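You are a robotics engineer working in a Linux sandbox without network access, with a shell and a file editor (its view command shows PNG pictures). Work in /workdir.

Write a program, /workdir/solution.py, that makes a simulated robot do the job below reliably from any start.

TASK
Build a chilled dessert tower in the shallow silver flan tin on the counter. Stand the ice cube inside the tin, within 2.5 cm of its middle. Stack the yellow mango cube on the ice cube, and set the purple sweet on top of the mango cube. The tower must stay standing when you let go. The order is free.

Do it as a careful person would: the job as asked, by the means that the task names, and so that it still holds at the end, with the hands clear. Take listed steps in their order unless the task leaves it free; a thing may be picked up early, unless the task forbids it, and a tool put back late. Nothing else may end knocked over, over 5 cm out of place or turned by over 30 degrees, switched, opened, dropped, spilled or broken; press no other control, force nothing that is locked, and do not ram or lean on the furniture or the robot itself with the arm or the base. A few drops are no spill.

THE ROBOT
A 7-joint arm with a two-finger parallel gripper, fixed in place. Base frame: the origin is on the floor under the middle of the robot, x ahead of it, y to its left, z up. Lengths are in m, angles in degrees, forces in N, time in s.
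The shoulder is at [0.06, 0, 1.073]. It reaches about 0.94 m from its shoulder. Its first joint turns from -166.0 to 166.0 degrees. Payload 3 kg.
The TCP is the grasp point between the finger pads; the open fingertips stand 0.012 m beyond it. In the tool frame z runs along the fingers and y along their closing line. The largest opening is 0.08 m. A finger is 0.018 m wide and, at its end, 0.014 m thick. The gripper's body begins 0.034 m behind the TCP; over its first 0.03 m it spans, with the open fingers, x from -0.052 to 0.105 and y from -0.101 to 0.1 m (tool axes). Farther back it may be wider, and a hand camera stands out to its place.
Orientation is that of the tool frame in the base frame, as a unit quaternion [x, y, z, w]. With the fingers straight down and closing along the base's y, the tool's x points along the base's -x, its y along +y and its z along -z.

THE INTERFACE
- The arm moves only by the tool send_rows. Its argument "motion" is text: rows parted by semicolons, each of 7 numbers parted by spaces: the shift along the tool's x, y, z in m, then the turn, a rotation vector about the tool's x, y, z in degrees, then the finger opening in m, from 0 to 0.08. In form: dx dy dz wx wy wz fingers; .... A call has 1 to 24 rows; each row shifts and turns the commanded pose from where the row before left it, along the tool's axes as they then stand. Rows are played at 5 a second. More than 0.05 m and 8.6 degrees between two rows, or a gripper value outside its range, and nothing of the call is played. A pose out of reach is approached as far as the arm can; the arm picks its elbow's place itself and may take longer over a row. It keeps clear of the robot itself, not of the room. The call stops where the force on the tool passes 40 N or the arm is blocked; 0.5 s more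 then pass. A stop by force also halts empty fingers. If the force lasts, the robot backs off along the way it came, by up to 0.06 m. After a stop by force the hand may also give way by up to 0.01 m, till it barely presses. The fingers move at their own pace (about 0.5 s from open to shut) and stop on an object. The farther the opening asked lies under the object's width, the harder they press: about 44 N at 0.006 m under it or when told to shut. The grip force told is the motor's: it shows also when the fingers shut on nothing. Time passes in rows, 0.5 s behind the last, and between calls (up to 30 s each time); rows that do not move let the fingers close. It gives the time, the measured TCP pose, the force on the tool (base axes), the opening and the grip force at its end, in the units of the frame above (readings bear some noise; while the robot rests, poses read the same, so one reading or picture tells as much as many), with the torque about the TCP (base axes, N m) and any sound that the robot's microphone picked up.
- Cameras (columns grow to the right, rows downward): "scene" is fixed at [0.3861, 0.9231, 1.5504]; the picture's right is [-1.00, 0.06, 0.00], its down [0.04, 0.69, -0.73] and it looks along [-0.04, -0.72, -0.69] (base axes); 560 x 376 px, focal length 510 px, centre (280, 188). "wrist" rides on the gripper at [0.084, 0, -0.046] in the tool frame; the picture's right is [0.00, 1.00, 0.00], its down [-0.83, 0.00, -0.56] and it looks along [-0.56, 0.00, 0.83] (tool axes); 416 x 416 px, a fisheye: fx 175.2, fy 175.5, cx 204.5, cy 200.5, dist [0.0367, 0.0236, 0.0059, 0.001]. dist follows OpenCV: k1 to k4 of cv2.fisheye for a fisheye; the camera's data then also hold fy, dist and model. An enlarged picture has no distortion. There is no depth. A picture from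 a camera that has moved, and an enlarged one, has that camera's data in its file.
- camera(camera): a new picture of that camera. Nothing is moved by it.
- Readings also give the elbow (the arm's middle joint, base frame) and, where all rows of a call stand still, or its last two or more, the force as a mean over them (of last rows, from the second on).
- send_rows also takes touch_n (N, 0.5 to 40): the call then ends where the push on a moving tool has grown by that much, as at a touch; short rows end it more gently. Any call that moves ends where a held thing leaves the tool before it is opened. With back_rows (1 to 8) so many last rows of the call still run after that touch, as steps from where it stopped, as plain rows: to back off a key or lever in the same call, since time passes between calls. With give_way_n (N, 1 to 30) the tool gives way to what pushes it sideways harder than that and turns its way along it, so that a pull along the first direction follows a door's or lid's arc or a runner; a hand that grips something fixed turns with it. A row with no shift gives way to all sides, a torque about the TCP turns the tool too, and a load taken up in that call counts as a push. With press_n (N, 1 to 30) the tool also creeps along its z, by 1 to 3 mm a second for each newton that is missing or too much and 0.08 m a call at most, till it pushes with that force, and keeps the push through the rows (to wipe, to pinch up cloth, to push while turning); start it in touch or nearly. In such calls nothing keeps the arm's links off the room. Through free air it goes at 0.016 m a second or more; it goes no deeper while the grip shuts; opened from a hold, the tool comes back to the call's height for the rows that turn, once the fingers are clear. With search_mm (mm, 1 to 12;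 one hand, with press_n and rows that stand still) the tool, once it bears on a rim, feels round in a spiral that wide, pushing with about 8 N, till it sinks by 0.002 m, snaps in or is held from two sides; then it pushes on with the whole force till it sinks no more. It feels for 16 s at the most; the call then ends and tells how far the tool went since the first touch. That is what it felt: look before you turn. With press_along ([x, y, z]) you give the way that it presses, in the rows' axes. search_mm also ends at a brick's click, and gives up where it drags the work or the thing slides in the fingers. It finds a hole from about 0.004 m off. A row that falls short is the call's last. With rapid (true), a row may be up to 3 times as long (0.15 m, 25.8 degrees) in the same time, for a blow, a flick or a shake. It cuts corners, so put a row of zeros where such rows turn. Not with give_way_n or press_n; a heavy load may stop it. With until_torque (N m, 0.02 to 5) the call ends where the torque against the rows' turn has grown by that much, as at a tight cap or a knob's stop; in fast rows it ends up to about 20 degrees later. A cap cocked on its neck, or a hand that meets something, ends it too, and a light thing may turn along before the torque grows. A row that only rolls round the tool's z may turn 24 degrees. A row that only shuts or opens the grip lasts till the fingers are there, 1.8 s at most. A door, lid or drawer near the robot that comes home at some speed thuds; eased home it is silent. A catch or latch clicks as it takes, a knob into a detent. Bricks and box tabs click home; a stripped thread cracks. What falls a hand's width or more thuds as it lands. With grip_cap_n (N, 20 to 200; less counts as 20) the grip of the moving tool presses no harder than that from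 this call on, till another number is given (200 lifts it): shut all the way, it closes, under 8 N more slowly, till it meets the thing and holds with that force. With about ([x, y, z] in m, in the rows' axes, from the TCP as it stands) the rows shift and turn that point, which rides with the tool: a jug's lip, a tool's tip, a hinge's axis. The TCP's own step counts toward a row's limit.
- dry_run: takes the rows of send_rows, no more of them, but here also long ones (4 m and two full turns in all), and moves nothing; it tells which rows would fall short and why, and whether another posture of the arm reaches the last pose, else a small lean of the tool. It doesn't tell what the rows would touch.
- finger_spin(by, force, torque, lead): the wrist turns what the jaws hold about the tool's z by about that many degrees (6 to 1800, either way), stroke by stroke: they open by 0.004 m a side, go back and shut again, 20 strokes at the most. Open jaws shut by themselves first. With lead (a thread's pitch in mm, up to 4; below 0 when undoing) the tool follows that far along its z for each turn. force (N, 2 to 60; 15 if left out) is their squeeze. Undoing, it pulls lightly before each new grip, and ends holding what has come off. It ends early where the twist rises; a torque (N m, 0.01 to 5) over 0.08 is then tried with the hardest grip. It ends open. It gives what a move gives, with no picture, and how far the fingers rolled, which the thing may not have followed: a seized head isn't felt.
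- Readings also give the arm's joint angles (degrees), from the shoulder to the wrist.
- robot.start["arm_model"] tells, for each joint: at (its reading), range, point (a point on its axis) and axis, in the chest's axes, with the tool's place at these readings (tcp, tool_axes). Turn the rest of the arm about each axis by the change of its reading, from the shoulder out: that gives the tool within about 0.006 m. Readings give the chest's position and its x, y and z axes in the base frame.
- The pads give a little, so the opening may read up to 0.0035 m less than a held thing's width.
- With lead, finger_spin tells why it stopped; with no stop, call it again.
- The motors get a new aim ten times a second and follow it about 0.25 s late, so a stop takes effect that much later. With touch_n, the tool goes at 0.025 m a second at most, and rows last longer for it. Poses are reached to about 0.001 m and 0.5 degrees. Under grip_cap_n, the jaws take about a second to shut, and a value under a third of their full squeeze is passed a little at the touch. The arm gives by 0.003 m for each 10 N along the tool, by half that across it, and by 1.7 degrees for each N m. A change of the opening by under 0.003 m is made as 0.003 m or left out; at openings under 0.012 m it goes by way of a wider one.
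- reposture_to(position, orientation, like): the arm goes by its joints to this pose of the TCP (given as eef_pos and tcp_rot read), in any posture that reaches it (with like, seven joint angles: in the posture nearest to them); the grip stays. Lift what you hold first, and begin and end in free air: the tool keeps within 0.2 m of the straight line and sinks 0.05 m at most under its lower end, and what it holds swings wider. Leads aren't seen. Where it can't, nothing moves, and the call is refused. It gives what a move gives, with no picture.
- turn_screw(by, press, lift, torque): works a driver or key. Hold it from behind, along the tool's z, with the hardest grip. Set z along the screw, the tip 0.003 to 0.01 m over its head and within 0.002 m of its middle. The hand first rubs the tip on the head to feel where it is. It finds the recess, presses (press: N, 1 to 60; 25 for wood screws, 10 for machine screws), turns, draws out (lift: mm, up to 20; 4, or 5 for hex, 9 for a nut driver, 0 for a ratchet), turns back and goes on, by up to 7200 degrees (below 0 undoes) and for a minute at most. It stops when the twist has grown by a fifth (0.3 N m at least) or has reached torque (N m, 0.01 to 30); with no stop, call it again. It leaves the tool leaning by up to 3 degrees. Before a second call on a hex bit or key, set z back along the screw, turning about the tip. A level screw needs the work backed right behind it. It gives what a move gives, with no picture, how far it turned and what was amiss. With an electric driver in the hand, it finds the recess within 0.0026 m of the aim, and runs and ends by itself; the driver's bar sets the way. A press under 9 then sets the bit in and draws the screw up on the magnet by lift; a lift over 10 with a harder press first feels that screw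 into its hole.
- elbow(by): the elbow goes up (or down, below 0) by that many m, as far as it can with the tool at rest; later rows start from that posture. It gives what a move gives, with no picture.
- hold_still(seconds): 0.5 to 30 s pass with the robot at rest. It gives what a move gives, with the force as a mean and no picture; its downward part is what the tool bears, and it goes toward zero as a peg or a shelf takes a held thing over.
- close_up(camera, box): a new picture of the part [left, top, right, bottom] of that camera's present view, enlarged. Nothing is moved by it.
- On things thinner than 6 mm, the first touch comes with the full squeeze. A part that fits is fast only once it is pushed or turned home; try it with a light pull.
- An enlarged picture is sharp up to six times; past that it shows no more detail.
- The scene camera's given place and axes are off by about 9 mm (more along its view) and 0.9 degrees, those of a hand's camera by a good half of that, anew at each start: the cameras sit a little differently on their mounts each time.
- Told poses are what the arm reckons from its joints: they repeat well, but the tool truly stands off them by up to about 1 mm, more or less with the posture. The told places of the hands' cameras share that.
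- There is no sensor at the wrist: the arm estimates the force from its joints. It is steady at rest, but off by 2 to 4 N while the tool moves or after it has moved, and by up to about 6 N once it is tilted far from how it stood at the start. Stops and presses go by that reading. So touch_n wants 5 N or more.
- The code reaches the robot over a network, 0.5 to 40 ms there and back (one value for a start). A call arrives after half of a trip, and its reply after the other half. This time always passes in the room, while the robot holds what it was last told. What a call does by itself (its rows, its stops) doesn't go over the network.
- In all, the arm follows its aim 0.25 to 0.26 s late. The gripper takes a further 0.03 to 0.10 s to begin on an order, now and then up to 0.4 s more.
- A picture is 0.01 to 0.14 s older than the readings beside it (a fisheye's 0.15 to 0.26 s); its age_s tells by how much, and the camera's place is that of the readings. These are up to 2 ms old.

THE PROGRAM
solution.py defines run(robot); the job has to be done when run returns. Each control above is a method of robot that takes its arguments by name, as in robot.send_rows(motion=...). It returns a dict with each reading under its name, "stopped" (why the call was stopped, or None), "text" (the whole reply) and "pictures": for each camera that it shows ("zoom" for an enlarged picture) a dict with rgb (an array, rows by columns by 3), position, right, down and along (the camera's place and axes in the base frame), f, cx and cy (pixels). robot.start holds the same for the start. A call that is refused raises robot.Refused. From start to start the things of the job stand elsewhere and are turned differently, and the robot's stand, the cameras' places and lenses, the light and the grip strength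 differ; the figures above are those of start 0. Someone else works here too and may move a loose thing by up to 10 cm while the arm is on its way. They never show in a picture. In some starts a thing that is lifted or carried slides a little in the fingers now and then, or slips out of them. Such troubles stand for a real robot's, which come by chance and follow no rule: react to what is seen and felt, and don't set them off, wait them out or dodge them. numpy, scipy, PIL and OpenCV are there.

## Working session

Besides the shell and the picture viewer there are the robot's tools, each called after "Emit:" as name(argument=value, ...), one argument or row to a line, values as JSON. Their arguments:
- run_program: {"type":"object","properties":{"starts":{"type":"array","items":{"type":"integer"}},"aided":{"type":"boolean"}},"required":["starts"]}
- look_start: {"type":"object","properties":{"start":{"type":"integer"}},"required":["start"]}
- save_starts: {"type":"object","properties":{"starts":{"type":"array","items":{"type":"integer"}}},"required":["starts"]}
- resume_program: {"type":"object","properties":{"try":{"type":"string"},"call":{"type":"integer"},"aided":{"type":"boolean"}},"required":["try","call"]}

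Start 0 reads:
t: 0.0
eef_pos: [0.1247, 0.4299, 1.1998]
tcp_rot: [0.0, 1.0, 0.0, 0.0]
wrist_force: [0.0, 0.0, 0.0]
wrist_torque: [0.0, 0.0, 0.0]
gripper_width: 0.08
finger_force: 0.0
joint angles: [75.2, -22.8, 5.2, 123.3, 2.1, 79.5, 79.6]
elbow: [0.0412, -0.043, 1.3959]
chest position: [0.0, -0.0001, 1.073]
chest axes: [[1.0, 0.0, 0.0], [0.0, 1.0, 0.0], [0.0, 0.0, 1.0]]
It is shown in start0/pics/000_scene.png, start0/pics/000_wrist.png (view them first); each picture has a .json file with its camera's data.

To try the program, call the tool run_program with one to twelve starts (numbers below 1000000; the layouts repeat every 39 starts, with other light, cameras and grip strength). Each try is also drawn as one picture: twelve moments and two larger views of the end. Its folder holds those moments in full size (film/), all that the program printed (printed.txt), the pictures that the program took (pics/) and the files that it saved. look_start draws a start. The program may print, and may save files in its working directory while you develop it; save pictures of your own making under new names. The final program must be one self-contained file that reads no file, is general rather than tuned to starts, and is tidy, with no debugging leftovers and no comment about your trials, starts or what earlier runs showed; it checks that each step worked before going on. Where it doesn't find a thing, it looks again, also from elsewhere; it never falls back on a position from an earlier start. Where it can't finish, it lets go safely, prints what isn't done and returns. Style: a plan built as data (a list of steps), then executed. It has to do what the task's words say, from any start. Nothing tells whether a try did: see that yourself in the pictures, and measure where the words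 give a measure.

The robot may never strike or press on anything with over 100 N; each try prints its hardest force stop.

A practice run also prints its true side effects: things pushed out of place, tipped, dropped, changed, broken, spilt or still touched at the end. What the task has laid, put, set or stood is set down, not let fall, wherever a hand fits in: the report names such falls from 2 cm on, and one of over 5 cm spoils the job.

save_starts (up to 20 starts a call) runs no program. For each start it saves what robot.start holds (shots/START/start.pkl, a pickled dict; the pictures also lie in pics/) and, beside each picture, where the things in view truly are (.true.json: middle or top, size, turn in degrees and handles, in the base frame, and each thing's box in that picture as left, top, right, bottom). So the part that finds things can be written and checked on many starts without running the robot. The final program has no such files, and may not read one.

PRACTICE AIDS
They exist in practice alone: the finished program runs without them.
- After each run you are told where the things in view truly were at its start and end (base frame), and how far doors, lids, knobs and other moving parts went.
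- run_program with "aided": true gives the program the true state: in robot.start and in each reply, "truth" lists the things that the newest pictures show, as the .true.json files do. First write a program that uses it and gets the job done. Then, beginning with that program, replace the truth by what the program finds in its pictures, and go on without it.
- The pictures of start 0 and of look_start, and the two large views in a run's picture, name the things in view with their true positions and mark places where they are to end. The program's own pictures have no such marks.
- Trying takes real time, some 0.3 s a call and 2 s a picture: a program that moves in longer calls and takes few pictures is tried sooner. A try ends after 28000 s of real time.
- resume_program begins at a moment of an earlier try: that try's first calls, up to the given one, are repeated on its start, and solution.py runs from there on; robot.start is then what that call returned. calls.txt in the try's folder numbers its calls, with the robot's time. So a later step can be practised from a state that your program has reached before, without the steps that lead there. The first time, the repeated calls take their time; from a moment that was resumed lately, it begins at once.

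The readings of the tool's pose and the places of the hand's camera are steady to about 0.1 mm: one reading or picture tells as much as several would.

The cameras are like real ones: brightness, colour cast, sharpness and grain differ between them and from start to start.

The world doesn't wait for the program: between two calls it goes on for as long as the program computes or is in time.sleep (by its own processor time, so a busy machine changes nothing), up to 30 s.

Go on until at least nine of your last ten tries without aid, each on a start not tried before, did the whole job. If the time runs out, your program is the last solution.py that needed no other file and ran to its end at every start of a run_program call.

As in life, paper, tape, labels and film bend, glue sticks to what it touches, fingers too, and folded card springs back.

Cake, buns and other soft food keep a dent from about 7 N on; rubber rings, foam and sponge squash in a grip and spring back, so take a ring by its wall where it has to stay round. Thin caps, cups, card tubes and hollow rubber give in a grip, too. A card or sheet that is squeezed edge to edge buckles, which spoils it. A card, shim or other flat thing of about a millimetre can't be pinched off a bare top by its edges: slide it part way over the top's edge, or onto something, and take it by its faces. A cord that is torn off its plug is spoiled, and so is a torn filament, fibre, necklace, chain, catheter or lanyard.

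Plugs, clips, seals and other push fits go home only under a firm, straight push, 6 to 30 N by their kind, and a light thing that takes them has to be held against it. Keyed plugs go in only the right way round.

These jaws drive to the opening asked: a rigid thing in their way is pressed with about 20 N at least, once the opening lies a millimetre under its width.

```bash
cd /workdir; ls -laR . | head -50; cat start0/pics/*.json; nproc; python -V; pip list 2>/dev/null | head -80
```

```text
.:
total 16
drwxr-xr-x  4 agent agent 4096 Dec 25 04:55 .
drwxr-xr-x 22 root  root  4096 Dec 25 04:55 ..
drwxr-xr-x  2 agent agent 4096 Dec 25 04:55 pics
drwxr-xr-x  3 agent agent 4096 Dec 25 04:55 start0

./pics:
total 8
drwxr-xr-x 2 agent agent 4096 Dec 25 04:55 .
drwxr-xr-x 4 agent agent 4096 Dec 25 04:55 ..

./start0:
total 12
drwxr-xr-x 3 agent agent 4096 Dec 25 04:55 .
drwxr-xr-x 4 agent agent 4096 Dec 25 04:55 ..
drwxr-xr-x 2 agent agent 4096 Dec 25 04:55 pics

./start0/pics:
total 524
drwxr-xr-x 2 agent agent   4096 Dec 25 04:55 .
drwxr-xr-x 3 agent agent   4096 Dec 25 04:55 ..
-rw-r--r-- 1 agent agent    198 Jan  1  1970 000_scene.json
-rw-r--r-- 1 agent agent 309235 Jan  1  1970 000_scene.png
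-rw-r--r-- 1 agent agent    266 Jan  1  1970 000_wrist.json
-rw-r--r-- 1 agent agent 206632 Jan  1  1970 000_wrist.png
{"position": [0.3861, 0.9231, 1.5504], "right": [-0.9982, 0.0603, 0.0], "down": [0.0415, 0.6864, -0.7261], "along": [-0.0438, -0.7247, -0.6876], "f": 510.3, "cx": 280.0, "cy": 188.0, "age_s": 0.025}{"position": [0.04, 0.4294, 1.2441], "right": [-0.0008, 1.0, -0.0004], "down": [0.8262, 0.0008, 0.5634], "along": [0.5634, 0.0001, -0.8262], "f": 175.2, "cx": 204.5, "cy": 200.5, "fy": 175.5, "dist": [0.0367, 0.0236, 0.0059, 0.001], "model": "fisheye", "age_s": 0.2}2
Python 3.13.15
```

View /workdir/start0/pics/000_scene.png

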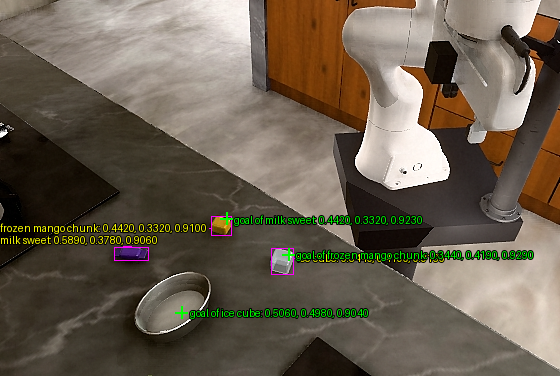

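View /workdir/start0/pics/000_wrist.png

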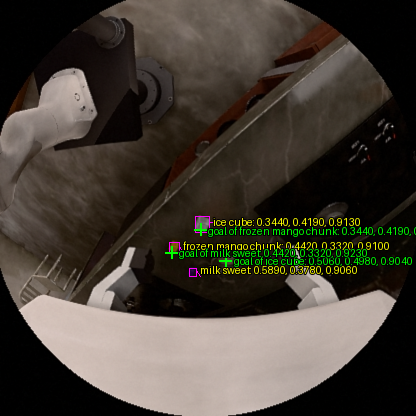

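Emit:
save_starts(
  starts=[0,1,2,3,4,5,6,7,8,9,10,11,12,13,14,15,16,17,18,19],
)

```text
shots/0: start.pkl, pics/000_scene.true.json, pics/000_wrist.true.json
shots/1: start.pkl, pics/000_scene.true.json, pics/000_wrist.true.json
shots/2: start.pkl, pics/000_scene.true.json, pics/000_wrist.true.json
shots/3: start.pkl, pics/000_scene.true.json, pics/000_wrist.true.json
shots/4: start.pkl, pics/000_scene.true.json, pics/000_wrist.true.json
shots/5: start.pkl, pics/000_scene.true.json, pics/000_wrist.true.json
shots/6: start.pkl, pics/000_scene.true.json, pics/000_wrist.true.json
shots/7: start.pkl, pics/000_scene.true.json, pics/000_wrist.true.json
shots/8: start.pkl, pics/000_scene.true.json, pics/000_wrist.true.json
shots/9: start.pkl, pics/000_scene.true.json, pics/000_wrist.true.json
shots/10: start.pkl, pics/000_scene.true.json, pics/000_wrist.true.json
shots/11: start.pkl, pics/000_scene.true.json, pics/000_wrist.true.json
shots/12: start.pkl, pics/000_scene.true.json, pics/000_wrist.true.json
shots/13: start.pkl, pics/000_scene.true.json, pics/000_wrist.true.json
shots/14: start.pkl, pics/000_scene.true.json, pics/000_wrist.true.json
shots/15: start.pkl, pics/000_scene.true.json, pics/000_wrist.true.json
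shots/16: start.pkl, pics/000_scene.true.json, pics/000_wrist.true.json
shots/17: start.pkl, pics/000_scene.true.json, pics/000_wrist.true.json
shots/18: start.pkl, pics/000_scene.true.json, pics/000_wrist.true.json
shots/19: start.pkl, pics/000_scene.true.json, pics/000_wrist.true.json
```

```bash
cd /workdir; cat shots/0/pics/000_scene.true.json; echo; cat shots/0/pics/000_wrist.true.json; echo; ls -R shots/0; python -c "
import pickle
d=pickle.load(open('shots/0/start.pkl','rb'))
for k,v in d.items():
    if k=='pictures':
        for c,p in v.items(): print(c,{a:(b if a!='rgb' else (b.shape,b.dtype)) for a,b in p.items()})
    else: print(k,repr(v))
import cv2,scipy,numpy;print(cv2.__version__,scipy.__version__,numpy.__version__)
"
```

```text
{"time_s": 0.0, "things": [{"name": "ice cube", "centre": [0.344, 0.419, 0.913], "size": [0.03, 0.03, 0.026], "yaw": -112.0, "tilt": 0, "foot_top_z": [0.9, 0.926], "box": [271, 248, 293, 274]}, {"name": "llanera", "top": [0.506, 0.498, 0.904], "size": [0.074, 0.051], "yaw": -137.0}, {"name": "frozen mango chunk", "centre": [0.442, 0.332, 0.91], "size": [0.028, 0.024, 0.02], "yaw": -26.0, "tilt": 0, "foot_top_z": [0.9, 0.92], "box": [211, 216, 231, 235]}, {"name": "milk sweet", "centre": [0.589, 0.378, 0.906], "size": [0.034, 0.02, 0.013], "yaw": -10.0, "tilt": 0, "foot_top_z": [0.9, 0.913], "box": [114, 247, 148, 260]}]}
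{"time_s": 0.0, "things": [{"name": "ice cube", "centre": [0.344, 0.419, 0.913], "size": [0.03, 0.03, 0.026], "yaw": -112.0, "tilt": 0, "foot_top_z": [0.9, 0.926], "box": [195, 216, 209, 232]}, {"name": "llanera", "top": [0.506, 0.498, 0.904], "size": [0.074, 0.051], "yaw": -137.0}, {"name": "frozen mango chunk", "centre": [0.442, 0.332, 0.91], "size": [0.028, 0.024, 0.02], "yaw": -26.0, "tilt": 0, "foot_top_z": [0.9, 0.92], "box": [169, 242, 179, 252]}, {"name": "milk sweet", "centre": [0.589, 0.378, 0.906], "size": [0.034, 0.02, 0.013], "yaw": -10.0, "tilt": 0, "foot_top_z": [0.9, 0.913], "box": [189, 268, 196, 276]}]}
shots/0:
pics
start.pkl

shots/0/pics:
000_scene.json
000_scene.png
000_scene.true.json
000_wrist.json
000_wrist.png
000_wrist.true.json
stopped None
text 't: 0.0\neef_pos: [0.1247, 0.4299, 1.1998]\ntcp_rot: [0.0, 1.0, 0.0, 0.0]\nwrist_force: [0.0, 0.0, 0.0]\nwrist_torque: [0.0, 0.0, 0.0]\ngripper_width: 0.08\nfinger_force: 0.0\njoint angles: [75.2, -22.8, 5.2, 123.3, 2.1, 79.5, 79.6]\nelbow: [0.0412, -0.043, 1.3959]\nchest position: [0.0, -0.0001, 1.073]\nchest axes: [[1.0, 0.0, 0.0], [0.0, 1.0, 0.0], [0.0, 0.0, 1.0]]'
t 0.0
eef_pos [0.1247, 0.4299, 1.1998]
tcp_rot [0.0, 1.0, 0.0, 0.0]
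wrist_force [0.0, 0.0, 0.0]
wrist_torque [0.0, 0.0, 0.0]
gripper_width 0.08
finger_force 0.0
joint angles [75.2, -22.8, 5.2, 123.3, 2.1, 79.5, 79.6]
elbow [0.0412, -0.043, 1.3959]
chest position [0.0, -0.0001, 1.073]
chest axes [[1.0, 0.0, 0.0], [0.0, 1.0, 0.0], [0.0, 0.0, 1.0]]
scene {'position': array([0.3861, 0.9231, 1.5504]), 'right': array([-0.9982,  0.0603,  0.    ]), 'down': array([ 0.0415,  0.6864, -0.7261]), 'along': array([-0.0438, -0.7247, -0.6876]), 'f': 510.3, 'cx': 280.0, 'cy': 188.0, 'age_s': 0.025, 'rgb': ((376, 560, 3), dtype('uint8'))}
wrist {'position': array([0.04  , 0.4294, 1.2441]), 'right': array([-8.e-04,  1.e+00, -4.e-04]), 'down': array([8.262e-01, 8.000e-04, 5.634e-01]), 'along': array([ 5.634e-01,  1.000e-04, -8.262e-01]), 'f': 175.2, 'cx': 204.5, 'cy': 200.5, 'fy': 175.5, 'dist': array([0.0367, 0.0236, 0.0059, 0.001 ]), 'model': 'fisheye', 'age_s': 0.2, 'rgb': ((416, 416, 3), dtype('uint8'))}
arm_model {'at': [75.22, -22.83, 5.18, 123.3, 2.05, 79.47, 79.63], 'range': [[-164.0, 164.0], [-99.0, 99.0], [-164.0, 164.0], [6.0, 174.0], [-164.0, 164.0], [-33.0, 179.0], [-209.0, 119.0]], 'point': [[0.06, 0.0, 0.0], [0.06, 0.0, 0.0], [0.0287, -0.1186, 0.2912], [0.0408, -0.0434, 0.3231], [0.1087, 0.3433, 0.3339], [0.1087, 0.3433, 0.3339], [0.1245, 0.4298, 0.2269]], 'axis': [[0.0, 0.0, 1.0], [-0.9669, 0.2552, 0.0], [-0.099, -0.3752, 0.9217], [-0.9842, 0.1737, -0.035], [0.1772, 0.967, -0.183], [-0.9836, 0.1803, 0.0002], [-0.0003, -0.0003, -1.0]], 'slides': [False, False, False, False, False, False, False], 'tcp': [0.1245, 0.4298, 0.1269], 'tool_axes': [[-1.0, 0.0002, 0.0003], [0.0002, 1.0, -0.0003], [-0.0003, -0.0003, -1.0]]}
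4.12.0 1.16.1 2.3.5
```

Emit:
save_starts(
  starts=[20,21,22,23,24,25,26,27,28,29,30,31,32,33,34,35,36,37,38],
)

```text
shots/20: start.pkl, pics/000_scene.true.json, pics/000_wrist.true.json
shots/21: start.pkl, pics/000_scene.true.json, pics/000_wrist.true.json
shots/22: start.pkl, pics/000_scene.true.json, pics/000_wrist.true.json
shots/23: start.pkl, pics/000_scene.true.json, pics/000_wrist.true.json
shots/24: start.pkl, pics/000_scene.true.json, pics/000_wrist.true.json
shots/25: start.pkl, pics/000_scene.true.json, pics/000_wrist.true.json
shots/26: start.pkl, pics/000_scene.true.json, pics/000_wrist.true.json
shots/27: start.pkl, pics/000_scene.true.json, pics/000_wrist.true.json
shots/28: start.pkl, pics/000_scene.true.json, pics/000_wrist.true.json
shots/29: start.pkl, pics/000_scene.true.json, pics/000_wrist.true.json
shots/30: start.pkl, pics/000_scene.true.json, pics/000_wrist.true.json
shots/31: start.pkl, pics/000_scene.true.json, pics/000_wrist.true.json
shots/32: start.pkl, pics/000_scene.true.json, pics/000_wrist.true.json
shots/33: start.pkl, pics/000_scene.true.json, pics/000_wrist.true.json
shots/34: start.pkl, pics/000_scene.true.json, pics/000_wrist.true.json
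shots/35: start.pkl, pics/000_scene.true.json, pics/000_wrist.true.json
shots/36: start.pkl, pics/000_scene.true.json, pics/000_wrist.true.json
shots/37: start.pkl, pics/000_scene.true.json, pics/000_wrist.true.json
shots/38: start.pkl, pics/000_scene.true.json, pics/000_wrist.true.json
```

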